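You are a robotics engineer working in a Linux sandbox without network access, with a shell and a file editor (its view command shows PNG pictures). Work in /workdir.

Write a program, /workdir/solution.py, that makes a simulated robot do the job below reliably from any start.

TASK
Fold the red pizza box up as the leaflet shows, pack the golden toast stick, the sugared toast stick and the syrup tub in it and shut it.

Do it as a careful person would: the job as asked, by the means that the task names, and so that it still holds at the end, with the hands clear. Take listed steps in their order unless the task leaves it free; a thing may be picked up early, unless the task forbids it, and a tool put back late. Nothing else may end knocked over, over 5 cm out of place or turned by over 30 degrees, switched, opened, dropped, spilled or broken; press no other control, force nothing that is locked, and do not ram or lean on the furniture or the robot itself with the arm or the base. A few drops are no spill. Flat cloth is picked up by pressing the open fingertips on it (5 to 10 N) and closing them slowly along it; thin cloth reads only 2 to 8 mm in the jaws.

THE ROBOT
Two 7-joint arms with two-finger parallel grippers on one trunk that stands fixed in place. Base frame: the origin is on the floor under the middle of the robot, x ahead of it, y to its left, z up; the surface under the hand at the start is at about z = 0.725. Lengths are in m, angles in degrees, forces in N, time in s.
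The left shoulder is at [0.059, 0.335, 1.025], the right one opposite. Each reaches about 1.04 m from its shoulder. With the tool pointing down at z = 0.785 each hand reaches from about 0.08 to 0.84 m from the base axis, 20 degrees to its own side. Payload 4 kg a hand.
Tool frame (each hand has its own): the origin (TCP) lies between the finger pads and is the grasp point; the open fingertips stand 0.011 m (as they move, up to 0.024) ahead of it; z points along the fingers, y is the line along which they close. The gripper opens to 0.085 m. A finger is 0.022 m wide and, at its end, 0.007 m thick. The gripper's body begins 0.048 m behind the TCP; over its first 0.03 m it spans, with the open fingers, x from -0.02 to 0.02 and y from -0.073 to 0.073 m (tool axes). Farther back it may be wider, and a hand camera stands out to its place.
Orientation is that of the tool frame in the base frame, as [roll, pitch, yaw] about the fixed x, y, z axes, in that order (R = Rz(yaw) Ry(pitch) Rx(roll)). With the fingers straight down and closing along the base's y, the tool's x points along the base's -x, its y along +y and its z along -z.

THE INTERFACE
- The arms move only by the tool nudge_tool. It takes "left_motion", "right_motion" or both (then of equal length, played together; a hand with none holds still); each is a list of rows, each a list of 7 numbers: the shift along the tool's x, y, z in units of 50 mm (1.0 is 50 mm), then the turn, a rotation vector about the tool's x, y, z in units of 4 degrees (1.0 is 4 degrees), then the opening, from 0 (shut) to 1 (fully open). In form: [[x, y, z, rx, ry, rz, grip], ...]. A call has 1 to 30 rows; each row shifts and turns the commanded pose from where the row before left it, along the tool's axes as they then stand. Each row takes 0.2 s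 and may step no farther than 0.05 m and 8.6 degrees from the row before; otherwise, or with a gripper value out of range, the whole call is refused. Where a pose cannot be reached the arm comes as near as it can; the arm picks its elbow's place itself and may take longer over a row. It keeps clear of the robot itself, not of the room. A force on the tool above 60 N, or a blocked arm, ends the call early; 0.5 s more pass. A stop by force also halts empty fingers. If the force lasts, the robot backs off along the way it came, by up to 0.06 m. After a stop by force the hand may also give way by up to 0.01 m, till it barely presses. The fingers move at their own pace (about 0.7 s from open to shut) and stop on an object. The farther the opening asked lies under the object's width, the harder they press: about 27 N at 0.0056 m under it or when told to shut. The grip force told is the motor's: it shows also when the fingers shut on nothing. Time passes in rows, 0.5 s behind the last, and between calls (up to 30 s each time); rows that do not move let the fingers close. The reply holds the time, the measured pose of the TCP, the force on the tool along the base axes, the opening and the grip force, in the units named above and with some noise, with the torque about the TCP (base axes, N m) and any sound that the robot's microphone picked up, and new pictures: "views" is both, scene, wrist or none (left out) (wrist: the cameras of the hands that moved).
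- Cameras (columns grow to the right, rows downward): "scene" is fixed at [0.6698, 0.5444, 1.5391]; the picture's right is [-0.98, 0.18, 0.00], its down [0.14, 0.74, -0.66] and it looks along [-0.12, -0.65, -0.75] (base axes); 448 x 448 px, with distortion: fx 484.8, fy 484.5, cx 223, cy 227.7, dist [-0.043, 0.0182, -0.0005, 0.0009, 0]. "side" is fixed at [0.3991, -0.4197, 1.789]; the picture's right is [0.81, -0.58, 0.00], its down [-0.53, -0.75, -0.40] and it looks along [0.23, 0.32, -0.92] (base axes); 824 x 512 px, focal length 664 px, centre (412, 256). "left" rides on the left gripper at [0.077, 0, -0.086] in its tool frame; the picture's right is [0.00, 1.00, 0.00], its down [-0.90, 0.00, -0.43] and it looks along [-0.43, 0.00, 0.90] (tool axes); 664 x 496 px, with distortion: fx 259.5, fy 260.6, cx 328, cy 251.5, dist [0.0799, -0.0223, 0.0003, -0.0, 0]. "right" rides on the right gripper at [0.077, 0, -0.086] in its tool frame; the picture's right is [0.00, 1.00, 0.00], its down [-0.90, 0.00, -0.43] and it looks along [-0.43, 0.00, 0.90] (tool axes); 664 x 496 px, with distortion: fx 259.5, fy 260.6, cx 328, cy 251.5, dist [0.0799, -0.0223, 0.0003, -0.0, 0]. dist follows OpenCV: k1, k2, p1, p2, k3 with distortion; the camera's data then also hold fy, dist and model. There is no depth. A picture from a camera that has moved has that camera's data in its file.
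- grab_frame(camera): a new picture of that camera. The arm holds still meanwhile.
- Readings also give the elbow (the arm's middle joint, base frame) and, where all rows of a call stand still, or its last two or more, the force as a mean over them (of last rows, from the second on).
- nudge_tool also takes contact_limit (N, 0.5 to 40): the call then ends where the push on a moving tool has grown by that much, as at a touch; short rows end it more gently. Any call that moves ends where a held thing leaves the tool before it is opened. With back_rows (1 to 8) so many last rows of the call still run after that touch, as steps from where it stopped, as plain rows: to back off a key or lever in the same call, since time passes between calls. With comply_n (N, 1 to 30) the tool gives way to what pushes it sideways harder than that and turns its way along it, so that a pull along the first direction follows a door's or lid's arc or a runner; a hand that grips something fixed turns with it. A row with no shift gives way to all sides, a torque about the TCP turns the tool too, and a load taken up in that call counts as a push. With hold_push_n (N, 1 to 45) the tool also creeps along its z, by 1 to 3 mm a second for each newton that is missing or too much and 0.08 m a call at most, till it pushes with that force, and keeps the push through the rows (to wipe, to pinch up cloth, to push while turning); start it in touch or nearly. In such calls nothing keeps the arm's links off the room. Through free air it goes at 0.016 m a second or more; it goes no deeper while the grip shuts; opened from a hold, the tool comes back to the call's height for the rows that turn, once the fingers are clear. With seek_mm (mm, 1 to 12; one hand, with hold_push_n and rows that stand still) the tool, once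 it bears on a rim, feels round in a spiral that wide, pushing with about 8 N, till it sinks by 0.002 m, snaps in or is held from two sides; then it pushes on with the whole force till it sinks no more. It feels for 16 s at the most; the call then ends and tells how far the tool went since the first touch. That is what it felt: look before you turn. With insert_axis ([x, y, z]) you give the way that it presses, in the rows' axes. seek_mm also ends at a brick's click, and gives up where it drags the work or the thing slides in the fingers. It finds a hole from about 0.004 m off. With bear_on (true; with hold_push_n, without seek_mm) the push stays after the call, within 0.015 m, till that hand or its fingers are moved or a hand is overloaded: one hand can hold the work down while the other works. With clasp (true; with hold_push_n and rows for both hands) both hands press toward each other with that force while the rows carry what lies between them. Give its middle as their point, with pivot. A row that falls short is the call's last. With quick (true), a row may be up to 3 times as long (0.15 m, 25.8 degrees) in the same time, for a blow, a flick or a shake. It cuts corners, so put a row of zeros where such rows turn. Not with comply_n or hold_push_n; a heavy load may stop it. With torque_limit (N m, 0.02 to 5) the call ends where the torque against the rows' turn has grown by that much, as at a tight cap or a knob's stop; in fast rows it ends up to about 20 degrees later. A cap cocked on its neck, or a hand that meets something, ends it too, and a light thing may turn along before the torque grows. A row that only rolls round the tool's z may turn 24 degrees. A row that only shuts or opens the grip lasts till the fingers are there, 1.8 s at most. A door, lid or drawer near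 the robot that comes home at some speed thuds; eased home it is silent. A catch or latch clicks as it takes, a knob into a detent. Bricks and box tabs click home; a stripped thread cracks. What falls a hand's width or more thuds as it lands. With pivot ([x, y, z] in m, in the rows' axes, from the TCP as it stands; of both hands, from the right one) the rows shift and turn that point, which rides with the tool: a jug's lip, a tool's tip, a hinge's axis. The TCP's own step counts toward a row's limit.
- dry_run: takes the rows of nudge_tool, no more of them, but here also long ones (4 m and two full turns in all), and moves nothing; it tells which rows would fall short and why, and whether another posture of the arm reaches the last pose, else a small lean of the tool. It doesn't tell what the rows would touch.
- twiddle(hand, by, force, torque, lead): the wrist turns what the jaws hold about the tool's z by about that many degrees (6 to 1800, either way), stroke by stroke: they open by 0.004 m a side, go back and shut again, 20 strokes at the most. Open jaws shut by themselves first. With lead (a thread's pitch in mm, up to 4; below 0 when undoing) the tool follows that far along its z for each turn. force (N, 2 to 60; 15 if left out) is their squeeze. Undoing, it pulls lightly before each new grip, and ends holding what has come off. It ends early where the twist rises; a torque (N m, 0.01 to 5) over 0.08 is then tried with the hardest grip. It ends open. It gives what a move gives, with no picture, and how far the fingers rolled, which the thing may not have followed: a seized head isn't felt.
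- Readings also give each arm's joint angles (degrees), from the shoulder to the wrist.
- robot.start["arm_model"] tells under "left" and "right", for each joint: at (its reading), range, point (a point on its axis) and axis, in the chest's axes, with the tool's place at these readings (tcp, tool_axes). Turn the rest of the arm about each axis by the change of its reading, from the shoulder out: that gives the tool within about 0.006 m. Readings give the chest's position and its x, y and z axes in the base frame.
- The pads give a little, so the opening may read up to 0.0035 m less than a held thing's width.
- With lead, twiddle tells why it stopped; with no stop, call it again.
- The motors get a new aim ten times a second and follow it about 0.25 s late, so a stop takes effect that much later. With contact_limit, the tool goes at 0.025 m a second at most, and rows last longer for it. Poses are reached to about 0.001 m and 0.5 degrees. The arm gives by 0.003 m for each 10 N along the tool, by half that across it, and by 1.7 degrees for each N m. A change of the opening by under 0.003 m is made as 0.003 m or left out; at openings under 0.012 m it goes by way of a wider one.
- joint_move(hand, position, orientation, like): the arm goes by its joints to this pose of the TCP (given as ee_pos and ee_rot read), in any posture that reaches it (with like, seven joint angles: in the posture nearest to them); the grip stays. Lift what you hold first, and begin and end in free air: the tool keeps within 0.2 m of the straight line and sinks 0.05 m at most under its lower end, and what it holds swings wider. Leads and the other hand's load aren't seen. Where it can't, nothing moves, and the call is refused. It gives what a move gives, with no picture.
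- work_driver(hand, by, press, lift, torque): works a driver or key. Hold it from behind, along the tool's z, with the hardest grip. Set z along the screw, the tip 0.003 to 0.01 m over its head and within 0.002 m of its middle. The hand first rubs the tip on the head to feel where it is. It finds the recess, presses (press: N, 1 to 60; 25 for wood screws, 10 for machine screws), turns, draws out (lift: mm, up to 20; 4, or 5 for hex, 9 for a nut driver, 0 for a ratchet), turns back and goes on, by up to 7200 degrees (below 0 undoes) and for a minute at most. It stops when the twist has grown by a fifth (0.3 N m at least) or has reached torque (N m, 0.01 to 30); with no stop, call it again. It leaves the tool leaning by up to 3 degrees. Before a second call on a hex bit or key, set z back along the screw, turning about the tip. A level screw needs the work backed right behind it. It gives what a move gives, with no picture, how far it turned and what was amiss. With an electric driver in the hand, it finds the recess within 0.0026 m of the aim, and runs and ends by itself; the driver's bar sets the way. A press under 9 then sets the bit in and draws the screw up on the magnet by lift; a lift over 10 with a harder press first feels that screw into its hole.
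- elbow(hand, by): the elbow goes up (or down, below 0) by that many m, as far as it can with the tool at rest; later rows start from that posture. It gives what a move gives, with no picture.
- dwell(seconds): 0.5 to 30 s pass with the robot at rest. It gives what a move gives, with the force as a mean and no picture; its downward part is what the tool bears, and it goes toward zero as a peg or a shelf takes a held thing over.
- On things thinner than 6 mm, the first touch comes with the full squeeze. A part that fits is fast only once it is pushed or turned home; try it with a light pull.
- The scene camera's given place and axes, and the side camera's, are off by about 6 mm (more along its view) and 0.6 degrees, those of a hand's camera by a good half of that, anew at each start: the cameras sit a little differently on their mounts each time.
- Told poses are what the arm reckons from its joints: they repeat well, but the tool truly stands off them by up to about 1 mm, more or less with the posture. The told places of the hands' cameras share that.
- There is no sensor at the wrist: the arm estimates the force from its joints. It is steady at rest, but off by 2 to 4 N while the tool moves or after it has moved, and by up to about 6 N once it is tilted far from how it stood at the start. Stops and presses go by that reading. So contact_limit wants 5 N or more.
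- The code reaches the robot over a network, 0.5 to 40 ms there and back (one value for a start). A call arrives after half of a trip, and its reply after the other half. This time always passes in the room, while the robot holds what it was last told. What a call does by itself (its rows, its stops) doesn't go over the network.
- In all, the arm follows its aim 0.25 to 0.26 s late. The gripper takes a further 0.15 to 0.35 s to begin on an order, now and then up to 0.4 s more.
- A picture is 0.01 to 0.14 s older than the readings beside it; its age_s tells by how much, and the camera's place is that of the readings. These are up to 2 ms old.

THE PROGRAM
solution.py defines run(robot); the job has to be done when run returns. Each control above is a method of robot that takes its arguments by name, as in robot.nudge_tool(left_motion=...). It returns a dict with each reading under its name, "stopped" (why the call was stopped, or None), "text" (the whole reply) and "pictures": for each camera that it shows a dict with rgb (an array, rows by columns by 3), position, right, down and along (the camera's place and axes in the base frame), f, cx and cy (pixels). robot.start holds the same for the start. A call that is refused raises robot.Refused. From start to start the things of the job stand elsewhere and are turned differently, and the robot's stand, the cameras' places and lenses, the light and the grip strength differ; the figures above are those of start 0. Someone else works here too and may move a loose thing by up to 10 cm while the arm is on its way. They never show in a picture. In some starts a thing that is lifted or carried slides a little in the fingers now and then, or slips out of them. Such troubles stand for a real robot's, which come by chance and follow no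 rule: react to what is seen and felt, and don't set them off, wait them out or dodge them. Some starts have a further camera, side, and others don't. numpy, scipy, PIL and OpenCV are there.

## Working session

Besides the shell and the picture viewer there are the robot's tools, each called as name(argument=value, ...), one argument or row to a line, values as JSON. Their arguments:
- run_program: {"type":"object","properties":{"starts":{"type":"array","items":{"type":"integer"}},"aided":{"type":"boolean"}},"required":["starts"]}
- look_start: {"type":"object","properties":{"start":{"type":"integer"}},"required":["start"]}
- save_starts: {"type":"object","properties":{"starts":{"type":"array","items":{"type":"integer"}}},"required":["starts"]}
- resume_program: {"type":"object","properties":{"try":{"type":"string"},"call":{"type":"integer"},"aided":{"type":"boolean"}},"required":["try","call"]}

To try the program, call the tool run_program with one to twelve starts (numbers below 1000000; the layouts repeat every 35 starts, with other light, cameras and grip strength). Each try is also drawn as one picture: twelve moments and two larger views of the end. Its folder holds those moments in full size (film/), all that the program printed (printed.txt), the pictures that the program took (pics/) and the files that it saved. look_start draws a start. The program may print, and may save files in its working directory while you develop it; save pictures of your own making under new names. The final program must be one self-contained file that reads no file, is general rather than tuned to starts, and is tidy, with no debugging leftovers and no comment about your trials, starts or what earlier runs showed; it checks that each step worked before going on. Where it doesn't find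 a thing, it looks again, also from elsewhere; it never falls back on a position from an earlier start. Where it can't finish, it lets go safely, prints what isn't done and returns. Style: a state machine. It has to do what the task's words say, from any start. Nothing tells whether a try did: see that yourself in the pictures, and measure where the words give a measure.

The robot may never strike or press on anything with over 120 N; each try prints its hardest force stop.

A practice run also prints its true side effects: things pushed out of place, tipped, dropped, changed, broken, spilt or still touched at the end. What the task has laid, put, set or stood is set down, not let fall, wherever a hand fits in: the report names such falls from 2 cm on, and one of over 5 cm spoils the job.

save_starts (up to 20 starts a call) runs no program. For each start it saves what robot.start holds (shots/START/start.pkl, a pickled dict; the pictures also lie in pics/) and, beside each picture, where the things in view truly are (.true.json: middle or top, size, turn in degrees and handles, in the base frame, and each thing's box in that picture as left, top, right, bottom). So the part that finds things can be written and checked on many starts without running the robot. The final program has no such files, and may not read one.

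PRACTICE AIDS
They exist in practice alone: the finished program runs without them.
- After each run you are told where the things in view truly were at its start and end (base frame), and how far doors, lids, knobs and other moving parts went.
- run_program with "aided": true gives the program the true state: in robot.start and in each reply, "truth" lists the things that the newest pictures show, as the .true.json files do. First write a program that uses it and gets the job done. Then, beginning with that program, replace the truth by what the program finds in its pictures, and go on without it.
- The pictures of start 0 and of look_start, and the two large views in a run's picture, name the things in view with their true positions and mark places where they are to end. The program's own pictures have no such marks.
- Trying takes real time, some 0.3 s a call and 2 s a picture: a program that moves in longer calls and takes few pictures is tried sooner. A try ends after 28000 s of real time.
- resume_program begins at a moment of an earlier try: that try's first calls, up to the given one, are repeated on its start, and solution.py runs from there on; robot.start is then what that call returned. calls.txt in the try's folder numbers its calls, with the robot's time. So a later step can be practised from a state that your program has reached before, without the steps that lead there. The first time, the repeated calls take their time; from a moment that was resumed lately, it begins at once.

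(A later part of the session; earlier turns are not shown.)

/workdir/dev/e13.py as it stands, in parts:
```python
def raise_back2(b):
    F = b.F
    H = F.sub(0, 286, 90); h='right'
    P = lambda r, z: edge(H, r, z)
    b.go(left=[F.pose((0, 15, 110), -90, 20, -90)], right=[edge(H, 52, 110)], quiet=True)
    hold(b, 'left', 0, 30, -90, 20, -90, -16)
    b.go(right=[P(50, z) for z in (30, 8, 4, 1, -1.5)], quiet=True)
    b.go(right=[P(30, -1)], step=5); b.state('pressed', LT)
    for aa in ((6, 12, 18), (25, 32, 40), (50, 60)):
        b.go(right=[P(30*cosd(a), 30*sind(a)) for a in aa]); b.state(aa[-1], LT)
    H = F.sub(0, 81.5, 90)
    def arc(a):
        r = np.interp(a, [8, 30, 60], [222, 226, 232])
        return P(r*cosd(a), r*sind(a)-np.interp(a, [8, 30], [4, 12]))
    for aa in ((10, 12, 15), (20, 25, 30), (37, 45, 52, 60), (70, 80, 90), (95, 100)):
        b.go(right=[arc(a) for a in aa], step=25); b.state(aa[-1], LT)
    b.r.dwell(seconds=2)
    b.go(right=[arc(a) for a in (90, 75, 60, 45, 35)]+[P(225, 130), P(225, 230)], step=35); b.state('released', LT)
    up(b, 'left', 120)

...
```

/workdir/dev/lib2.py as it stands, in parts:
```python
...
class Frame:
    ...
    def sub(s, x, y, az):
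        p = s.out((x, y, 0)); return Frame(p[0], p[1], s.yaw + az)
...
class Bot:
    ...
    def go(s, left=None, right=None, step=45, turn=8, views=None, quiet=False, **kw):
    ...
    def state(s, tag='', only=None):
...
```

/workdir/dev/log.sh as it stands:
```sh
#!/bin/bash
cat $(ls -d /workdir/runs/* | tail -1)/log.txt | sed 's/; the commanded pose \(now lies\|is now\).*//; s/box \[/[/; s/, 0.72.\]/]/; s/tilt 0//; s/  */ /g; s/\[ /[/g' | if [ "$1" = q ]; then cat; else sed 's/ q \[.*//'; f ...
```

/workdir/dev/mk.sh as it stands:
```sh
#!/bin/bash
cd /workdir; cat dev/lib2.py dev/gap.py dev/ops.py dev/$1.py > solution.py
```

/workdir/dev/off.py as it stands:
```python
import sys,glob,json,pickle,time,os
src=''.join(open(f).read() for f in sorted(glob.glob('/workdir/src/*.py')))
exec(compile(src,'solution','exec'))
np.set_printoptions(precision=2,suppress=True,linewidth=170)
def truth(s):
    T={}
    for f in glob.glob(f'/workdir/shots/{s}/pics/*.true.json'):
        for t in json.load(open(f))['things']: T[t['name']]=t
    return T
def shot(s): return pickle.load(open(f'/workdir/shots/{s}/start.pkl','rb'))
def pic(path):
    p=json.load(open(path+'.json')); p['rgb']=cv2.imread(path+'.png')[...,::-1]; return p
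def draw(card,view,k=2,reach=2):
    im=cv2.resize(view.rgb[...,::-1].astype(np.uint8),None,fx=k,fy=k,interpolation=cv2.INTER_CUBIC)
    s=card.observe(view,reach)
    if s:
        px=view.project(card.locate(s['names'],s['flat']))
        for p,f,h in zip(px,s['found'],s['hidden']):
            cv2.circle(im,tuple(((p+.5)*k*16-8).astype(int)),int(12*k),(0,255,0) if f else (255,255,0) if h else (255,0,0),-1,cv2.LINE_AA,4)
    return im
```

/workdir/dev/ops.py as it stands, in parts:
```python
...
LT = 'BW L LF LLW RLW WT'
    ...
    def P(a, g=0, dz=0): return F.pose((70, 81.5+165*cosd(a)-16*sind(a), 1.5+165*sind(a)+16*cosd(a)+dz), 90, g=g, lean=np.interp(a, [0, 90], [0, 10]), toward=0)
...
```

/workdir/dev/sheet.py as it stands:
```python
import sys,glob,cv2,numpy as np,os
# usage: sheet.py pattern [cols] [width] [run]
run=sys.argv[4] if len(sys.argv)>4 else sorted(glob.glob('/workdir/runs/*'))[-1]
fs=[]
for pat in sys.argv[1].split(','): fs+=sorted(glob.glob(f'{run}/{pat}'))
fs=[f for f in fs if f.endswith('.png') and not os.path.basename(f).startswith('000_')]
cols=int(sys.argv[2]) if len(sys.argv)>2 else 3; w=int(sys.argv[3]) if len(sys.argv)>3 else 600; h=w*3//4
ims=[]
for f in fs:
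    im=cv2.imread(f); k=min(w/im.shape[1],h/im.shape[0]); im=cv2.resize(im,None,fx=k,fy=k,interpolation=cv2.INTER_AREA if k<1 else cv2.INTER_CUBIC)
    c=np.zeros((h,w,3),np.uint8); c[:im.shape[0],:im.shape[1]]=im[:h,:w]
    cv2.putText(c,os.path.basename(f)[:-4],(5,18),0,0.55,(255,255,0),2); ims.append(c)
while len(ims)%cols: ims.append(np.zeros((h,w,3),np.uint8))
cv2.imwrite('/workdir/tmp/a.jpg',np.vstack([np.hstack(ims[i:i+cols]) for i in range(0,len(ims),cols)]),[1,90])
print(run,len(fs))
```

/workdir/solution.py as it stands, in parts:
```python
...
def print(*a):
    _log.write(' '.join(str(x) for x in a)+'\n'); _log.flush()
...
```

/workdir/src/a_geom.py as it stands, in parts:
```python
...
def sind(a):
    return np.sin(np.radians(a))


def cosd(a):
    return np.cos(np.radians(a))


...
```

```bash
cd /workdir; dev/log.sh; python3 dev/sheet.py 'pics/*' 3 600
```

```text
 [0.499, -0.149] 180.0 WT=86 RFE=90 IW=93 LBE=85 FW=89 LS=89 RS=89 LFE=90 BW=0 RBE=91 LLW=0 L=-0
[3] l tip [-1.5 30.2 5.9] err [-1.4 0.1 21.9] 0.4 F [7.3 -9. 32.4] w 0.0
[5] r tip [-0.5 342. 0.4] err [-0.3 14.4 1.4] 1.7 F [-0.3 19.3 1.9] w 0.0
 pressed [0.501, -0.151] 180.0 LF=-0 BW=0 WT=86 L=-0
[6] r tip [-0.7 341.1 10.5] err [-0.5 14.9 1.2] 1.8 F [0.3 20.7 0.9] w 0.0
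 18 [0.501, -0.151] 180.0 LF=-0 BW=1 WT=86 L=2
[7] r tip [-1.5 337.1 21.6] err [-1.3 16.4 2.3] 2.0 F [-0.8 23.8 1.9] w 0.0
 40 [0.503, -0.148] 180.0 LF=-0 BW=0 WT=86 L=6
 !! ['stopped in row 2 (left hand): the force on the tool passed its limit at 60 N (the readings are from after the stop)
[8] r tip [-1.5 333.4 24.5] err [0. 0. 0.] 0.0 F [-0.9 -1.3 0.8] w 0.0
 60 [0.504, -0.136] 179.0 LF=-0 BW=0 WT=86 L=0
[9] r tip [0.2 308.2 53. ] err [0.2 0. 1.8] 0.1 F [-0.6 -1. -0.1] w 0.0
 15 [0.505, -0.138] 179.0 LF=-0 BW=0 WT=86 L=-0
[10] r tip [0.1 287.7 102.9] err [0.1 -0.5 1.9] 0.1 F [-1.3 1.2 0.8] w 0.0
 30 [0.506, -0.138] 179.0 BW=0 WT=86 LF=-0 L=-0
[11] r tip [-0.7 208.2 191.2] err [-0.7 -0.3 2.3] 0.1 F [-0.3 0.3 0.2] w 0.0
 60 [0.506, -0.138] 179.0 BW=0 WT=86 L=-0 LLW=0
[12] r tip [-1. 92.4 222.2] err [-1. -0.1 2.2] 0.1 F [-1.2 0.1 -0.3] w 0.0
 90 [0.506, -0.138] 179.0 BW=0 WT=86 L=-0 LLW=0
[13] r tip [-0.6 52.6 217.7] err [-0.6 0.4 1.2] 0.1 F [-1.8 0.1 -0.7] w 0.0
 100 [0.506, -0.139] 179.0 BW=0 WT=86 L=-0 LLW=0
[14] r tip [0.2 318. 232.3] err [0.2 0.5 2.3] 0.1 F [-0.6 1. -1.5] w 0.0
 released [0.506, -0.139] 179.0 BW=0 WT=86 L=-0 LLW=0
 [0.504, -0.138] 179.0 RBE=91 LBE=85 RS=89 LS=89 WT=86 BW=-0 IW=93 FW=89 RFE=90 L=0 RLW=0
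[20] l tip [40.4 192.9 9. ] err [0.4 1.2 0.1] 0.2 F [-2.2 0.7 0.4] w 0.0
 flat [0.504, -0.138] 179.0 L=0 RLW=0 BW=-0 LF=-0 LLW=0
[21] l tip [38. 197.4 5.2] err [-1.9 4.8 24.8] 1.6 F [2.7 -8.1 29.5] w 0.0
 pinned [0.506, -0.142] 179.0 L=0 RLW=0 BW=-0 LF=0 LLW=0
 [0.506, -0.142] 179.0 L=0 RLW=0 BW=-0 RBE=91 LF=0 LBE=85 LLW=0 RS=89 LS=89 RFE=90 IW=93
 [0.506, -0.143] 179.0 L=0 RLW=0 BW=-0 RBE=91 LF=0 LBE=85 LLW=0 RS=89 LS=89 RFE=90 IW=93
[25] l tip [40.2 135.3 96.3] err [0.2 1.3 -0.5] 0.2 F [-2.5 -0.2 0.1] w 0.0
 [0.505, -0.14] 179.0 RBE=91 BW=-0 LBE=85 L=0 RLW=0 RS=89 LS=89 LLW=0 WT=86 RFE=90 IW=93
/workdir/runs/041_start26 7
```

View /workdir/tmp/a.jpg

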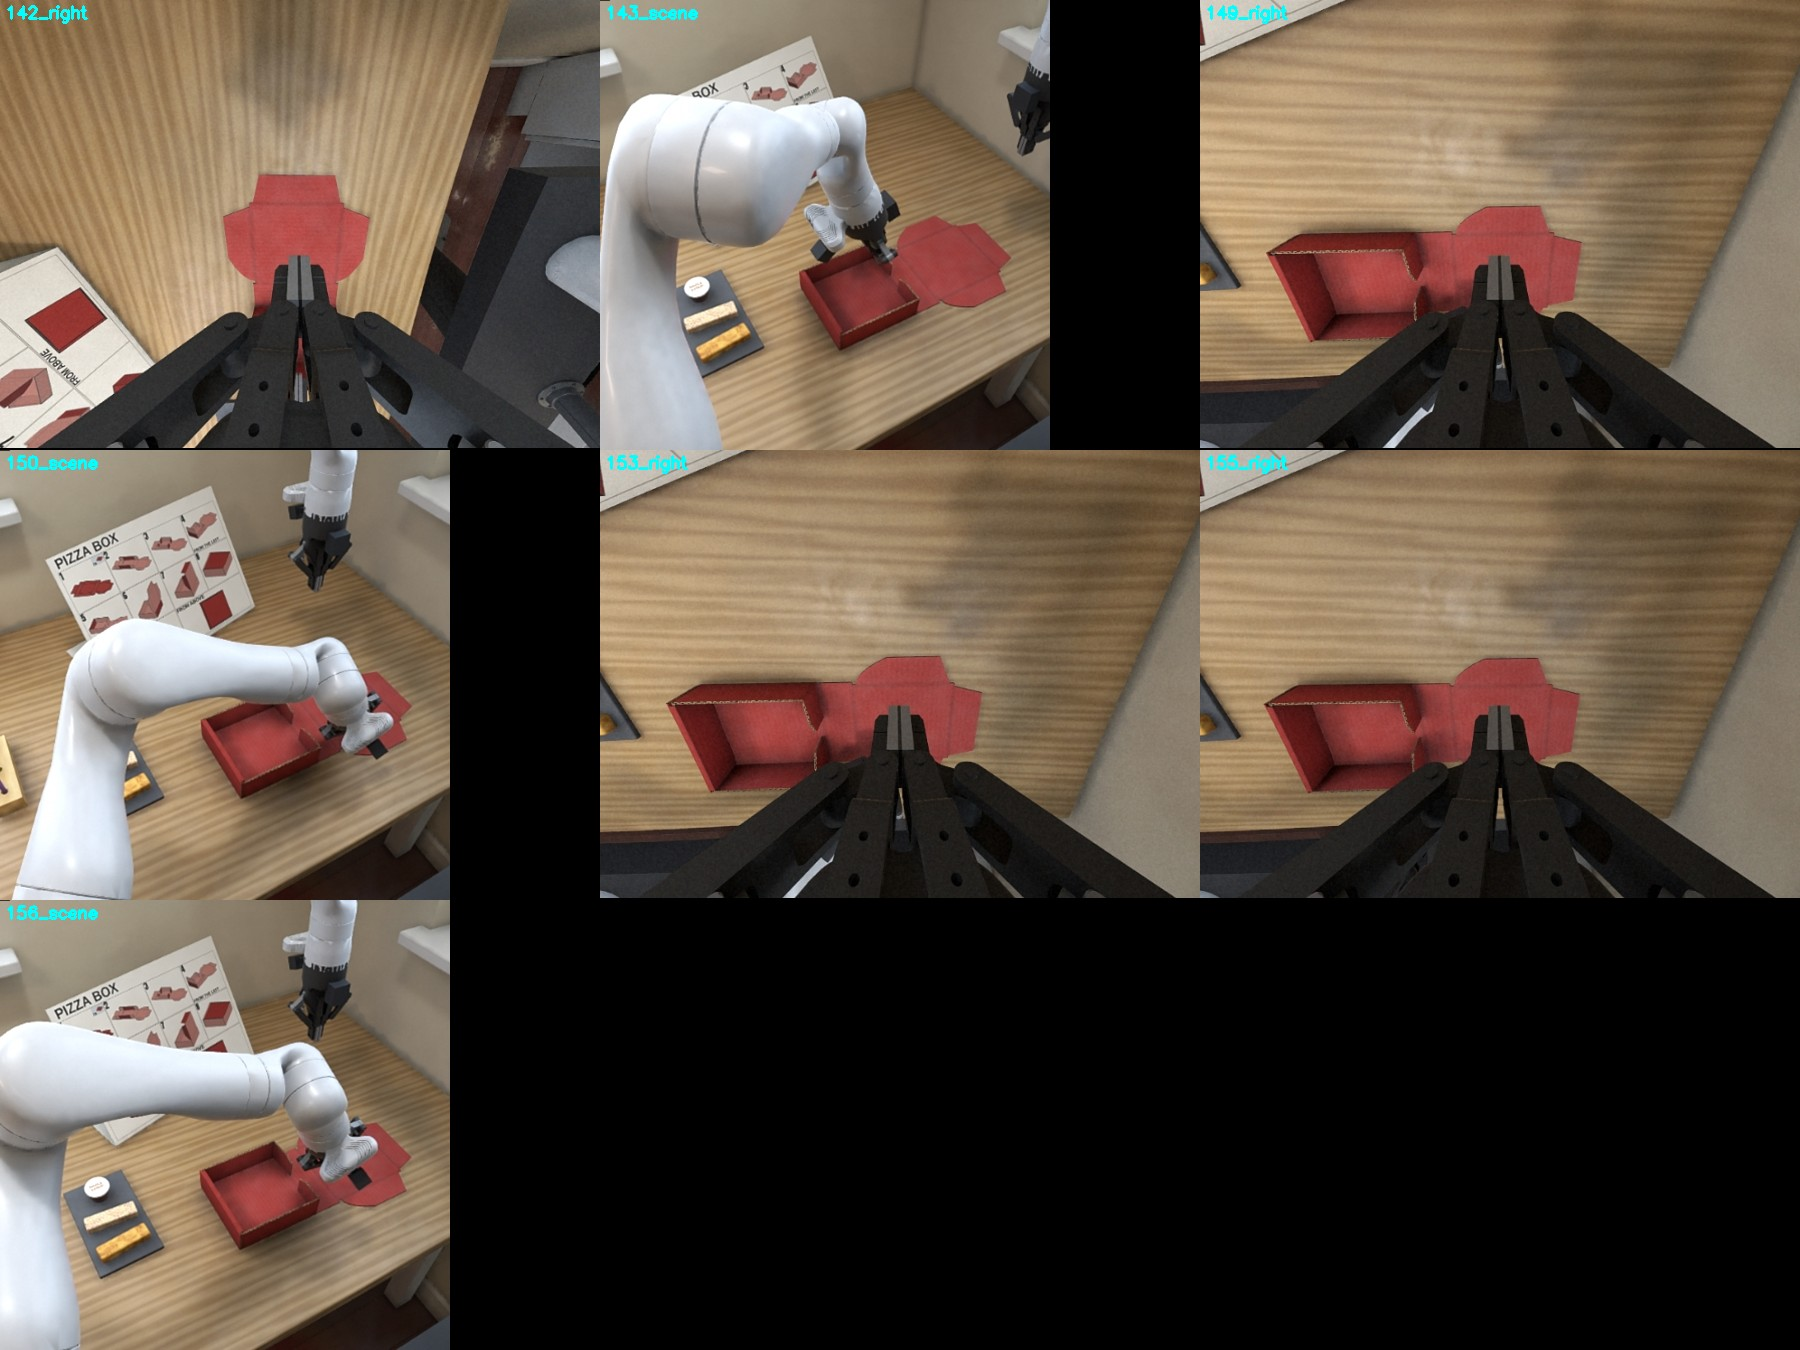

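```bash
cd /workdir; python3 - <<'E'
s=open('dev/e13.py').read()
a=s.index("    b.go(right=[P(30, -1)]"); b=s.index("    b.r.dwell(seconds=2)")
s=s[:a]+'''    b.go(right=[P(35, -1)], step=5); b.state('pressed', LT)
    H = F.sub(0, 81.5, 90)
    def arc(a):
        r = np.interp(a, [0, 8, 30, 60], [239.5, 240, 238, 236])
        return P(r*cosd(a), r*sind(a)-np.interp(a, [8, 30], [1, 12]))
    for aa in ((1, 2, 3), (5, 7), (10, 12, 15), (20, 25, 30), (37, 45, 52, 60), (70, 80, 90), (95, 100)):
        b.go(right=[arc(a) for a in aa], step=25); b.state(aa[-1], LT)
'''+s[b:]
s=s.replace("[P(225, 130), P(225, 230)]","[P(240, 130), P(240, 230)]").replace("-90, -16)","-90, -10)")
open('dev/e13.py','w').write(s)
E
dev/mk.sh e13
```

```text
(no output)
```

resume_program(
  try="037_start26",
  call=93,
  aided=true,
)

```text
start 26: the program ran to its end; ended at 281 s after 28 calls; force stops 0; side effects: none; picture: runs/042_start26/film.png
truly, at the start (base frame, m): red pizza box middle [0.563, -0.149, 0.726], turned -177.0 degrees; golden toast stick middle [0.529, 0.118, 0.743], turned -84.0 degrees; red pizza box inside top [0.563, -0.151, 0.728], turned -177.0 degrees; sugared toast stick middle [0.589, 0.12, 0.743], turned -93.0 degrees; syrup tub middle [0.654, 0.122, 0.747], turned -88.0 degrees; purple straw middle [0.62, 0.3, 0.8], turned 0.0 degrees; yellow straw middle [0.67, 0.3, 0.8], turned 0.0 degrees; red pizza box back wall middle [0.567, -0.257, 0.726], turned to -0.0 degrees (shut 90.0, open 0.0); red pizza box left back ear middle [0.669, -0.252, 0.726], turned to 0.0 degrees (shut 90.0, open 0.0); green straw middle [0.72, 0.3, 0.8], turned 0.0 degrees; red pizza box lid middle [0.572, -0.358, 0.726], turned to 0.0 degrees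 (shut 90.0, open 0.0); red pizza box right back ear middle [0.465, -0.261, 0.726], turned to 0.0 degrees (shut 90.0, open 0.0); purple straw cap middle [0.605, 0.37, 0.735], turned -90.0 degrees; straw holder middle [0.67, 0.3, 0.741], turned 0.0 degrees; red pizza box left lid wing middle [0.664, -0.358, 0.726], turned to 0.0 degrees (shut 90.0, open 0.0); red pizza box left side middle [0.665, -0.145, 0.726], turned to -0.0 degrees (shut 90.0, open 0.0)
truly, at the end (base frame, m): red pizza box middle [0.5, -0.152, 0.727], turned -180.0 degrees; golden toast stick middle [0.529, 0.118, 0.743], turned -84.0 degrees; red pizza box inside top [0.5, -0.154, 0.729], turned -180.0 degrees; sugared toast stick middle [0.589, 0.12, 0.743], turned -93.0 degrees; syrup tub middle [0.654, 0.122, 0.747], turned -88.0 degrees; red pizza box right back ear middle [0.453, -0.23, 0.754], turned to 91.3 degrees (shut 90.0, open 0.0); red pizza box back wall middle [0.501, -0.259, 0.727], turned to -1.9 degrees (shut 90.0, open 0.0); red pizza box left back ear middle [0.549, -0.232, 0.754], turned to 84.9 degrees (shut 90.0, open 0.0); red pizza box lid middle [0.502, -0.359, 0.742], turned to 13.4 degrees (shut 90.0, open 0.0); red pizza box right lid wing middle [0.41, -0.363, 0.743], turned to 0.5 degrees (shut 90.0, open 0.0); red pizza box right side middle [0.423, -0.152, 0.753], turned to 89.0 degrees (shut 90.0, open 0.0); red pizza box left lid wing middle [0.594, -0.362, 0.743], turned to 0.1 degrees (shut 90.0, open 0.0); red pizza box left side middle [0.577, -0.151, 0.753], turned to 89.0 degrees (shut 90.0, open 0.0); red pizza box lid flap middle [0.503, -0.455, 0.763], turned to 0.8 degrees (shut 90.0, open 0.0); red pizza box wall top middle [0.5, -0.073, 0.778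], turned to 85.8 degrees (shut 90.0, open 0.0); red pizza box right front ear middle [0.452, -0.074, 0.753], turned to 89.6 degrees (shut 90.0, open 0.0)
truly, parts that move: red pizza box back wall turns from 90 (shut) to 0 (open) degrees: -0 at the start, -2.5 to 1.7 on the way, -1.9 at the end; red pizza box left back ear turns from 90 (shut) to 0 (open) degrees: 0 at the start, 0 to 84.9 on the way, 84.9 at the end; red pizza box lid turns from 90 (shut) to 0 (open) degrees: 0 at the start, -0.1 to 31.8 on the way, 13.4 at the end; red pizza box right back ear turns from 90 (shut) to 0 (open) degrees: 0 at the start, 0 to 91.4 on the way, 91.3 at the end; red pizza box left lid wing turns from 90 (shut) to 0 (open) degrees: 0 at the start, 0 to 0.1 on the way, 0.1 at the end; red pizza box left side turns from 90 (shut) to 0 (open) degrees: -0 at the start, -0 to 89.1 on the way, 89 at the end; red pizza box wall top turns from 90 (shut) to 0 (open) degrees: 86 at the start, 85.8 to 86 on the way, 85.8 at the end; red pizza box right front ear turns from 90 (shut) to 0 (open) degrees: 89.6 at the start, 89.6 to 89.6 on the way, 89.6 at the end
```

```bash
cd /workdir; dev/log.sh; python3 dev/sheet.py 'pics/*' 3 500
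```

```text
 [0.499, -0.149] 180.0 WT=86 RFE=90 IW=93 LBE=85 FW=89 LS=89 RS=89 BW=0 RBE=91 LLW=0 L=-0
[3] l tip [-0.8 29.3 6. ] err [-0.7 -0.7 16. ] 0.3 F [5.5 -6.6 24.9] w 0.0
[5] r tip [-0.1 340.9 0.1] err [-0. 8.5 1.1] 1.0 F [0.8 12.9 0.3] w 0.0
 pressed [0.5, -0.15] 180.0 LF=0 BW=0 WT=86 L=-0
[6] r tip [-0.3 340.6 13. ] err [-0.2 8.3 1.5] 1.0 F [-0.3 11.8 1. ] w 0.0
 3 [0.5, -0.15] 180.0 LF=0 BW=1 WT=86 L=2
[7] r tip [-0.5 338.9 30. ] err [-0.4 7.9 1.8] 1.0 F [-0.6 11.3 1.6] w 0.0
 7 [0.5, -0.15] 180.0 LF=0 BW=2 WT=86 L=7
[8] r tip [-0.3 331.7 60.5] err [-0.2 7.6 3.1] 1.1 F [-0.6 12.3 2.4] w 0.0
 15 [0.5, -0.15] 180.0 LF=7 BW=2 WT=86 L=14
[9] r tip [-0.6 306. 111.5] err [-0.4 7.1 4.5] 0.9 F [-1.2 9.8 6.5] w 0.0
 30 [0.5, -0.15] 180.0 LF=14 BW=0 WT=86 L=32
[10] r tip [0.6 209.4 192.6] err [0.6 -1.1 0.2] 0.1 F [-1.1 1.6 1.4] w 0.0
 60 [0.5, -0.15] 180.0 BW=0 WT=86 L=15 LF=1
[11] r tip [-0. 91.4 224. ] err [0. -1.2 0. ] 0.2 F [-1.4 -0. 0.3] w 0.0
 90 [0.501, -0.15] 180.0 BW=0 WT=86 L=15 RLW=0
[12] r tip [-0.7 50.9 220.2] err [-0.7 -0.6 -0.2] 0.1 F [-0.3 0.3 -0.2] w 0.0
 100 [0.501, -0.15] 180.0 BW=0 WT=86 L=15 RLW=0
[13] r tip [0.6 332.2 229.7] err [0.6 -0.3 -0.3] 0.1 F [-1.5 0.6 0.7] w 0.0
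 released [0.501, -0.151] -180.0 BW=0 WT=86 L=15 LF=1
 [0.5, -0.15] -180.0 WT=86 RBE=91 LBE=85 RS=89 LS=89 IW=93 FW=89 RFE=90 BW=-0 LF=1 L=15
[19] l tip [39.8 191.5 8.7] err [-0.2 -0.2 -0.1] 0.2 F [-0.4 -0.3 2.9] w 0.0
 flat [0.5, -0.151, 0.736] -180.0 tilt 3 L=8 RLW=0 BW=-2 LF=1 LLW=0
[20] l tip [38.5 193.9 4.9] err [-1.5 1.4 24.6] 1.3 F [3.3 -11.5 30.4] w 0.0
 pinned [0.5, -0.152, 0.742] -180.0 tilt 6 L=8 RLW=0 BW=-2 LF=1 LLW=0
 [0.5, -0.152, 0.742] -180.0 tilt 6 L=8 RLW=0 BW=-2 RBE=91 LBE=85 LF=1 LLW=0 RS=89 LS=89 RFE=90 IW=93 WT=86
 [0.5, -0.153, 0.742] -180.0 tilt 6 L=8 RLW=0 BW=-2 RBE=91 LF=1 LBE=85 LLW=0 RS=89 LS=89 RFE=90 IW=93 WT=86
[24] l tip [39.7 133.2 96.6] err [-0.3 -0.7 -0.1] 0.3 F [-1.9 0.7 0.5] w 0.0
 [0.5, -0.152] -180.0 RBE=91 BW=-2 LBE=85 L=13 RLW=0 RS=89 LLW=0 LS=89 LF=1 WT=86 RFE=90
/workdir/runs/042_start26 7
```

View /workdir/tmp/a.jpg

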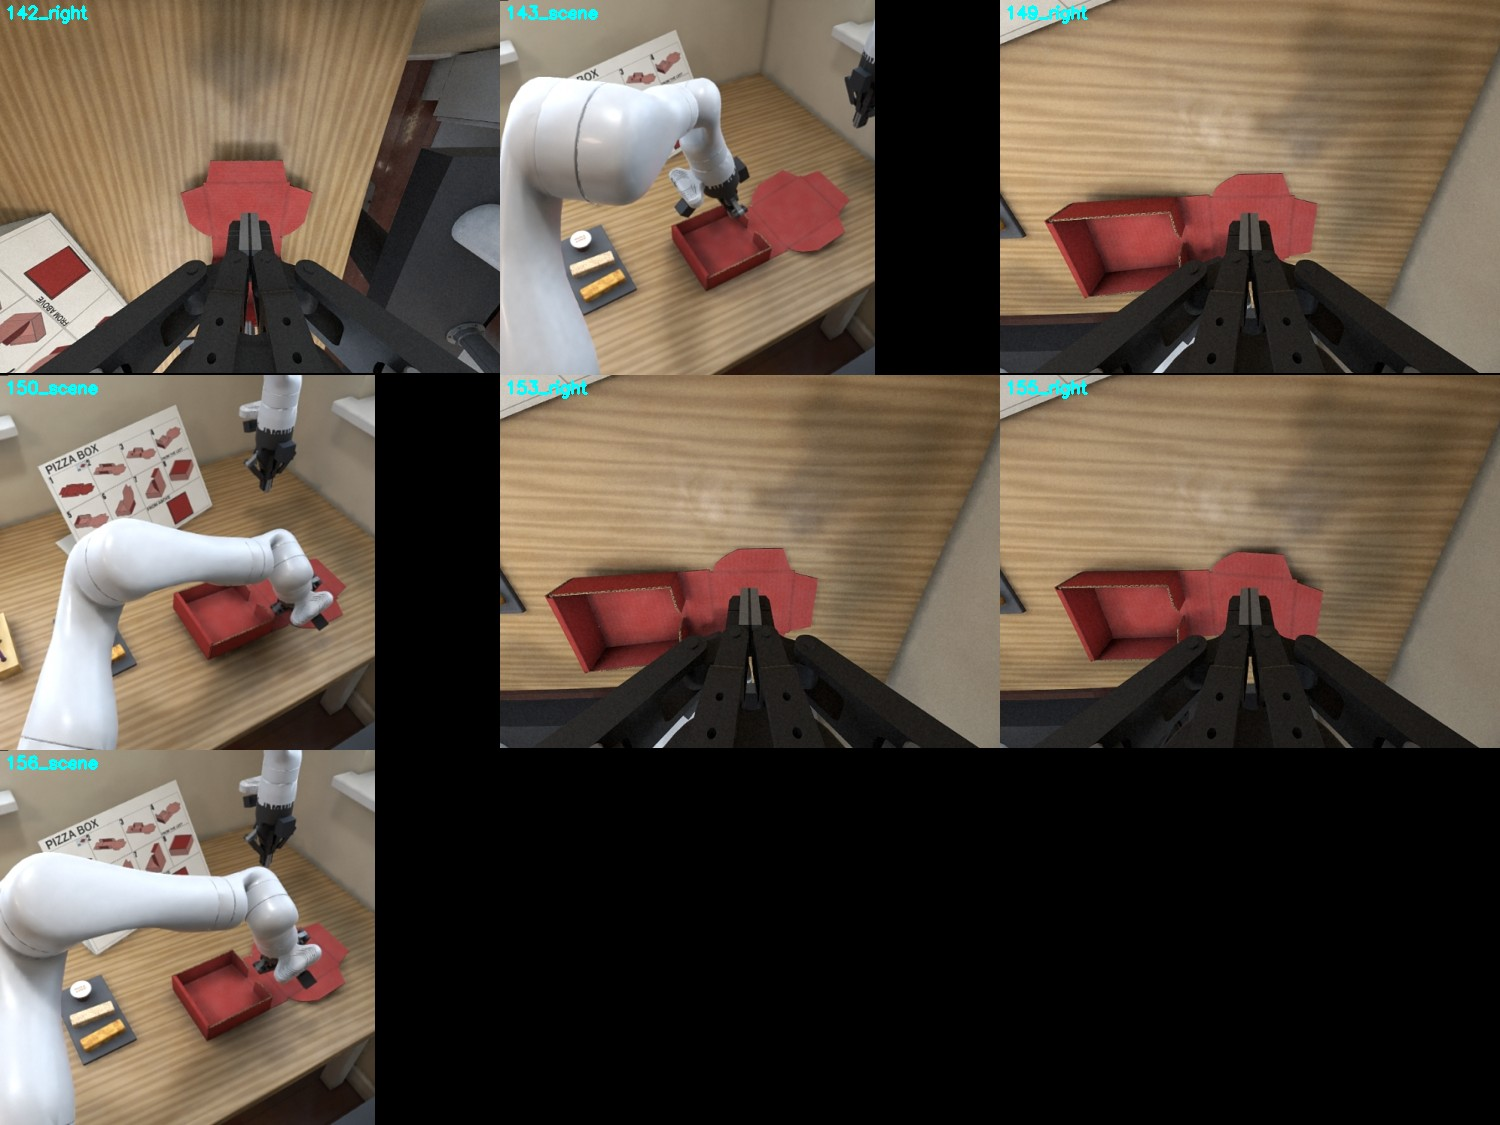

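```bash
cd /workdir; grep -l -i "drag" dev/*.py runs/*/solution.py | head -20; for f in e1 e2 e3; do echo "== $f"; cat dev/$f.py | head -40; done; python3 - <<'E'
import pickle
M=pickle.load(open('/workdir/shots/0/start.pkl','rb'))['arm_model']
for h in M: print(h,M[h]['range'])
E
```

```text
dev/ops.py
runs/037_start26/solution.py
runs/038_start26/solution.py
runs/039_start26/solution.py
runs/040_start26/solution.py
runs/041_start26/solution.py
runs/042_start26/solution.py
== e1
def run(robot):
    b = Bot(robot)
    cam = np.array([0.077,0,-0.086])
    R = Ry(10)@DOWN
    for i,(x,y,z) in enumerate([(0.60,-0.28,1.05),(0.55,-0.12,0.90),(0.60,-0.24,0.90),(0.68,-0.40,0.90), (0.70,-0.5,0.90)]):
        b.go(right=[(np.array([x,y,z])-R@cam, R)])
        b.snap('right', f'blank{i}')
    R = Ry(-32)@DOWN
    b.go(right=[([0.65,-0.2,1.0], DOWN)])
    n = np.array([-0.81,0,0.59]); up=np.array([0.59,0,0.81])
    for i,(y,u) in enumerate([(-0.03,0.13),(-0.14,0.13),(-0.25,0.13),(-0.25,0.04),(-0.14,0.04),(-0.03,0.04)]):
        c = np.array([0.937,y,0.858])+0.155*n+u*up
        b.go(right=[(c-R@cam, R)])
        b.snap('right', f'leaf{i}')
    print(b.last['text'])
== e2
def main(robot):
    b = Bot(robot); b.true_frame(); b.state()
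    RL = ori(-90, 35, 0)
    b.go(left=[b.W((200,0,250), ori(180), 0), b.W((50,0,150), RL, 0), b.W((50,0,12), RL, 0)], right=[b.W((-150,0,200), ori(0), 1), b.W((-150,0,150), ori(-90), 1)], quiet=True)
    b.snap('right')
    RR, g, x1 = ori(-90, 10, 180), 0.5, -120
    at = (0, -g*42.5*np.sign((RR@[0,1,0])[0]), 0)
    b.go(left=[b.W((50,0,-7), RL, 0)], right=[b.W((-150,0,80), RR, g, at), b.W((-135,0,12), RR, g, at), b.W((-135,0,-1), RR, g, at)], quiet=True)
    z0 = 0.6
    b.go(right=[b.W((x1,0,z0-1.5), RR, g, at)]*3, step=0.005); b.state(b.last['left_force'], 'LS')
    r = -76.5-x1
    b.go(right=[b.W((-76.5-r*cosd(a),0,z0+r*sind(a)), RR, g, at) for a in np.linspace(0,55,12)]); b.state('', 'LS')
    b.go(right=[b.W((-135,0,45), RR, g, at)], step=0.02, quiet=True); b.state('released', 'LS')
    def P(a): return (-76.5-np.interp(a,[70,100],[51,40])*cosd(a)-1.5*sind(a), 0, min(1.5+51*sind(a)-10, 1.5+42*sind(a)))
    b.go(right=[b.W((-130,0,10), RR, g, at)], step=0.02, quiet=True)
    for A in (60, 80, 100, 120, 130, 140, 150):
        b.go(right=[b.W(P(a), RR, g, at) for a in np.arange(30, A+1, 10)]); b.state(A, 'LS')
        b.go(right=[b.W(P(a), RR, g, at) for a in np.arange(A, 59, -20)]+[b.W((-128,0,25), RR, g, at)], quiet=True); b.state('released', 'LS')
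    for i in range(2):
        b.go(right=[b.hold('right')]*25, quiet=True); b.state('later', 'LS')
    b.snap('right'); b.state()
== e3
def run(robot):
    b = Bot(robot); b.frame(0.5,-0.45,0)
    def touch(R, g, tag, z0=16):
        b.go(right=[b.W((0,0,30), R, g)]*2+[b.W((0,0,z0), R, g)]*2, quiet=True)
        f0 = b.last['right_force'][2]
        b.go(right=[b.W((0,0,-8), R, g)], step=0.0015, contact_limit=5, quiet=True)
        z1 = b.tip('right')[2]; f1 = b.last['right_force'][2]-f0
        p, Q = b.cmd['right']
        b.go(right=[(p-[0,0,0.003], Q, g)]*4, quiet=True)
        print(tag, g, 'z', z1.round(2), 'f', round(f1,1), 'then z', b.tip('right')[2].round(2), 'f', round(b.last['right_force'][2]-f0,1), b.last['right_gripper_width'])
        b.go(right=[b.W((0,0,30), R, g)], quiet=True)
    b.go(right=[b.W((0,0,150), ori(90), 0)])
    for g in (0, 0.25, 0.5, 0.75, 1): touch(ori(90), g, 'vertical', 8)
    for lean in (10, 20, 35, 50): touch(ori(90, lean, 180), 0, f'lean y {lean}')
    for lean in (10, 20, 35, 50): touch(ori(90, lean, 90), 0, f'lean x {lean}', 20)
    # photograph the right hand with the left
    b.frame(0.5, 0, 0)
    RL = ori(90, 64.5, 90)
    for cam, g in ((180,1),(180,0),(90,0),(90,1)):
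        b.go(left=[b.W((0,150,260), RL, 1)], right=[b.W((0,-50,260), ori(cam), g)]*4)
        b.snap('left', f'hand{cam}_{g}')
left [[-175.0, 175.0], [-126.0, 126.0], [-175.0, 175.0], [2.0, 145.0], [-175.0, 175.0], [-117.0, 117.0], [-175.0, 175.0]]
right [[-175.0, 175.0], [-126.0, 126.0], [-175.0, 175.0], [2.0, 145.0], [-175.0, 175.0], [-117.0, 117.0], [-175.0, 175.0]]
```

```bash
cd /workdir; python3 - <<'E'
exec(open('dev/off.py').read())
for s in range(35):
    T=truth(s); st=shot(s)
    b=T['red pizza box']; f=lambda n:(' %4d %4d'%(T[n]['centre'][0]*1000,T[n]['centre'][1]*1000)+' %4d'%(T[n]['yaw']%180)) if n in T else '    -    -    -'
    print('%2d'%s,'box %4d %4d %4d'%(b['centre'][0]*1000,b['centre'][1]*1000,b['yaw']%360),'|',f('golden toast stick'),'|',f('sugared toast stick'),'|',f('syrup tub')[:10],'|',f('straw holder')[:10],'| L',(np.array(st['left_ee_pos'])*1000).round(),'R',(np.array(st['right_ee_pos'])*1000).round())
print(sorted({n for s in range(35) for n in truth(s)}))
E
```

```text
 0 box  640 -221  206 |   561   80  150 |   595  130  141 |   631  183 |     -    - | L [ 485.  245. 1048.] R [ 514. -175.  966.]
 1 box  494  -13   50 |   529  235   90 |   589  231   81 |   654  227 |     -    - | L [ 476.  263. 1010.] R [ 456.  -57. 1003.]
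 2 box  667 -121  147 |   572  108  112 |   629  127  103 |   691  147 |   670  300 | L [ 493.  228. 1025.] R [ 521. -157. 1020.]
 3 box  534  -13   68 |   702  221  107 |   644  208   98 |   580  194 |     -    - | L [ 494.  386. 1058.] R [535. -90. 996.]
 4 box  510 -131  217 |   532  176   80 |   590  162   71 |   653  147 |   620  300 | L [ 493.  228. 1012.] R [ 519. -161. 1028.]
 5 box  655 -326   81 |   648   28   97 |   708   31   88 |   772   34 |     -    - | L [ 466.  575. 1063.] R [ 599. -459.  968.]
 6 box  552 -169   74 |   611   33  120 |   665   60  111 |   723   89 |     -    - | L [526. 136. 974.] R [ 489. -237.  988.]
 7 box  570 -150  143 |   547  172  105 |   606  183   96 |   670  195 |   720  350 | L [ 489.  237. 1013.] R [ 432. -156. 1065.]
 8 box  648 -164  168 |   728  124   97 |   668  121   88 |   603  117 |   670  250 | L [521. 154. 979.] R [ 488. -240. 1064.]
 9 box  613 -119  203 |   742  112   75 |   685  132   66 |   624  154 |     -    - | L [ 423.  182. 1068.] R [ 535. -242.  986.]
10 box  588 -243  198 |   608  126  100 |   549  119   91 |   484  112 |     -    - | L [ 452.   88. 1067.] R [ 485. -245.  994.]
11 box  562 -142  174 |   657  131   85 |   598  140   76 |   533  150 |   670  350 | L [ 523.  263. 1013.] R [ 498. -217. 1000.]
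12 box  618 -195  155 |   516  180   62 |   567  148   53 |   621  113 |   670  300 | L [484. 246. 996.] R [ 438. -140. 1048.]
13 box  665  -90  177 |   561  198  112 |   618  217  103 |   680  237 |   720  350 | L [ 552.  335. 1000.] R [ 501. -210.  974.]
14 box  634 -205  188 |   731  132  104 |   672  121   95 |   608  110 |   670  250 | L [515. 172. 968.] R [ 484. -248.  986.]
15 box  663 -115  159 |   630  149  111 |   573  132  102 |   510  113 |     -    - | L [ 494.  227. 1034.] R [ 517. -168. 1001.]
16 box  574 -139  116 |   626  146   92 |   566  148   83 |   501  150 |   670  300 | L [516. 170. 987.] R [ 424. -177. 1062.]
17 box  614 -132   98 |   646  162  145 |   608  115  136 |   568   64 |     -    - | L [ 484.  248. 1044.] R [ 517. -169. 1043.]
18 box  514 -193  208 |   539  106   96 |   599  108   87 |   664  111 |     -    - | L [ 501.  211. 1022.] R [ 542. -315.  973.]
19 box  569 -145  144 |   663  168   96 |   603  166   87 |   538  163 |   670  300 | L [ 510.  188. 1012.] R [ 428. -169. 1066.]
20 box  580 -239  128 |   562   51   83 |   621   40   74 |   685   27 |     -    - | L [ 534.   99. 1008.] R [ 548. -304.  993.]
21 box  499  -97  118 |   517  152   81 |   459  165   72 |   395  179 |     -    - | L [ 458.  294. 1061.] R [ 519. -163. 1025.]
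22 box  661 -177  158 |   487   59   40 |   451  107   31 |   413  159 |   670  350 | L [514. 175. 960.] R [ 473. -268. 1036.]
23 box  622 -107  217 |   675  185   77 |   618  202   68 |   556  220 |     -    - | L [502. 327. 965.] R [ 511. -186.  963.]
24 box  560 -150   91 |   433  119  111 |   491  137  102 |   553  156 |     -    - | L [ 495.  222. 1017.] R [ 565. -271.  969.]
25 box  529  -72   75 |   835   90   86 |   776   98   77 |   712  108 |     -    - | L [ 499.  215. 1024.] R [ 491. -233.  990.]
26 box  563 -149  183 |   529  118   96 |   589  120   87 |   654  122 |   670  300 | L [527. 257. 963.] R [ 574. -253.  960.]
27 box  562 -105   77 |   661  204  109 |   603  189  100 |   540  172 |     -    - | L [ 481.  252. 1009.] R [ 530. -120.  966.]
28 box  700 -317  175 |   585   35    1 |   588   95  172 |   591  160 |     -    - | L [ 442.  126. 1066.] R [ 542. -315.  968.]
29 box  573 -261  118 |   650   71   69 |   596   95   60 |   537  122 |   620  250 | L [ 536.   88. 1016.] R [ 468. -341. 1060.]
30 box  544 -133  215 |   645  232  141 |   604  188  132 |   559  141 |     -    - | L [ 493.  229. 1054.] R [ 508. -194. 1013.]
31 box  661 -166  185 |   671  149  101 |   730  157   92 |   795  165 |   720  300 | L [500. 213. 993.] R [ 492. -230. 1038.]
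32 box  525  -84   66 |   581  173   86 |   640  165   77 |   705  156 |   670  300 | L [ 527.  362. 1067.] R [ 445. -118. 1058.]
33 box  561 -149  157 |   592  138  111 |   535  120  102 |   473  100 |     -    - | L [ 484.  247. 1056.] R [ 513. -179. 1015.]
34 box  505  -13   99 |   558  221  112 |   615  240  103 |   677  260 |   620  400 | L [505. 371. 994.] R [ 530. -120.  971.]
['golden toast stick', 'green straw', 'green straw cap', 'purple beaker lid', 'purple straw', 'purple straw cap', 'red pizza box', 'red pizza box back wall', 'red pizza box front wall', 'red pizza box inner wall', 'red pizza box inside', 'red pizza box left back ear', 'red pizza box left front ear', 'red pizza box left lid wing', 'red pizza box left side', 'red pizza box lid', 'red pizza box right back ear', 'red pizza box right front ear', 'red pizza box right lid wing', 'red pizza box right side', 'red pizza box wall top', 'serving slate', 'straw holder', 'sugared toast stick', 'syrup tub', 'yellow straw']
```

```bash
cd /workdir; cat runs/*/log.txt runs/*/printed.txt 2>/dev/null | grep -h '!!' | sed 's/[0-9.-]\+/N/g' | sort | uniq -c | sort -rn | cut -c1-700 | head -20; grep -h -A25 "^t:" runs/003_start0/printed.txt | head -40
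```

```text
     14    !! ['hardest press of base, trunk or arm so far: N N', 'stops so far: N']
     13    !! ["stopped in row N (right hand): the force on the tool changed by as much as was asked; the commanded pose now lies on the row's line, as far along as the tool got"]
      8    !! ['the right upper arm leant on something, up to N N']
      6    !! ['right hand out of reach, approached as far as the arm can: row N (row N: joint N at its end (N is at the shoulder); short by N m and N degrees)', 'the right upper arm leant on something, up to N N', 'stopped in row N (right hand): the arm was blocked (upper arm on something outside); the commanded pose is now the measured one']
      5    !! ['right hand out of reach, approached as far as the arm can: row N (row N: joint N at its end (N is at the shoulder); short by N m and N degrees)', 'the right upper arm leant on something, up to N N']
      4    !! ['stopped in row N (left hand): the held thing left the tool; the commanded pose is now the measured one']
      4    !! ['hardest press of base, trunk or arm so far: N N', 'stops so far: N', "stopped in row N (right hand): the force on the tool changed by as much as was asked; the commanded pose now lies on the row's line, as far along as the tool got"]
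      3    !! ['the right upper arm leant on something, up to N N', 'stopped in row N (right hand): the arm was blocked (upper arm on something outside); the commanded pose is now the measured one']
      3    !! ['stopped in row N (right hand): the force on the tool passed its limit at N N (the readings are from after the stop); the commanded pose is now the measured one']
      3    !! ['heard: click, click']
      2    !! ['stopped in row N (left hand): the force on the tool passed its limit at N N (the readings are from after the stop); the commanded pose is now the measured one']
      2    !! ['stopped in row N (left hand): the arm was blocked; the commanded pose is now the measured one']
      2    !! ['left hand out of reach, approached as far as the arm can: row N (row N: joint N at its end (N is at the shoulder); short by N m and N degrees)']
      1    !! ['the right upper arm leant on something, up to N N', 'hardest press of base, trunk or arm so far: N N', 'stops so far: N']
      1    !! ['the right upper arm leant on something, up to N N', 'hardest press of base, trunk or arm so far: N N', 'stops so far: N', 'stopped in row N (right hand): the arm was blocked (upper arm on something outside); the commanded pose is now the measured one']
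      1    !! ['the right forearm leant on something, up to N N']
      1    !! ['stopped in row N (right hand): the held thing left the tool; the commanded pose is now the measured one']
      1    !! ['right hand out of reach, approached as far as the arm can: row N (row N: joint N at its end (N is at the shoulder); short by N m and N degrees)']
      1    !! ['right hand out of reach, approached as far as the arm can: row N (row N: joint N at its end (N is at the shoulder); short by N m and N degrees)', 'the right upper arm leant on something, up to N N', 'stopped in row N (right hand): the arm was blocked; the commanded pose is now the measured one']
      1    !! ['right hand out of reach, approached as far as the arm can: row N (row N: joint N at its end (N is at the shoulder); short by N m and N degrees)', 'the right upper arm leant on something, up to N N', 'hardest press of base, trunk or arm so far: N N', 'stops so far: N', 'stopped in row N (right hand): the arm was blocked (upper arm on something outside); the commanded pose is now the measured one']
t: 1.2
left_ee_pos: [0.4853, 0.2446, 1.0475]
left_ee_rot: [180.0, 0.0, -180.0]
left_force: [-0.9, -2.8, 1.2]
left_ft_torque: [0.43, -0.12, 0.06]
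left_gripper_width: 0.0853
left_finger_force: 0.1
left_joint angles: [-6.0, 19.4, -24.3, 84.4, 8.1, 77.8, 161.2]
left_elbow: [0.1958, 0.3498, 1.422]
right_ee_pos: [0.6, -0.2207, 0.9794]
right_ee_rot: [179.8, -0.1, -179.9]
right_force: [0.9, 2.0, -0.7]
right_ft_torque: [-0.45, 0.03, 0.08]
right_gripper_width: 0.0853
right_finger_force: 0.1
right_joint angles: [-9.4, 42.3, -42.9, 67.2, 27.5, 80.3, 149.9]
right_elbow: [0.335, -0.3829, 1.3388]
right joints allow a turn about the tool's z of: [360.0, -40.0]
chest position: [-0.0001, -0.0, 1.0248]
chest axes: [[1.0, 0.0, 0.0], [0.0, 1.0, 0.0], [0.0, 0.0, 1.0]]
right at [ 0.6613 -0.2601  0.9522] err [-31.2  19.9  13. ] 8.5 F [-1.9, 3.0, -1.4] w 0.0853 stop None
right at [ 0.6143 -0.1012  0.7932] err [-8.2 18.8  4. ] 8.5 F [-1.4, 0.3, 0.0] w 0.0853 stop None
right at [ 0.684  -0.2408  0.8046] err [-8.5 19.2 15.4] 8.6 F [-1.0, 1.5, 0.9] w 0.0853 stop None
right at [ 0.7001 -0.2815  0.8061] err [-62.4 138.5  16.9] 8.7 F [-0.6, 2.0, -1.5] w 0.0853 stop None
right at [ 0.5569 -0.0622  0.9975] err [-93.1 137.8  -2.5] 8.8 F [1.0, 0.2, -0.2] w 0.0853 stop None
right at [ 0.6995 -0.0016  1.0243] err [-95.9 138.4  20.6] 8.7 F [0.1, -1.0, -0.3] w 0.0853 stop None
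--
t: 15.1
left_ee_pos: [0.4854, 0.2444, 1.0475]
left_ee_rot: [180.0, 0.0, -180.0]
left_force: [0.1, 0.1, -0.3]
left_ft_torque: [-0.02, -0.03, 0.26]
left_gripper_width: 0.0853
left_finger_force: 0.1
left_joint angles: [-6.0, 19.5, -24.3, 84.4, 8.1, 77.9, 161.2]
left_elbow: [0.1959, 0.3498, 1.422]
right_ee_pos: [0.762, -0.1029, 1.013]
right_ee_rot: [180.0, 58.8, -180.0]
right_force: [0.1, 1.1, 1.3]
right_ft_torque: [-0.31, -0.01, -0.06]
```

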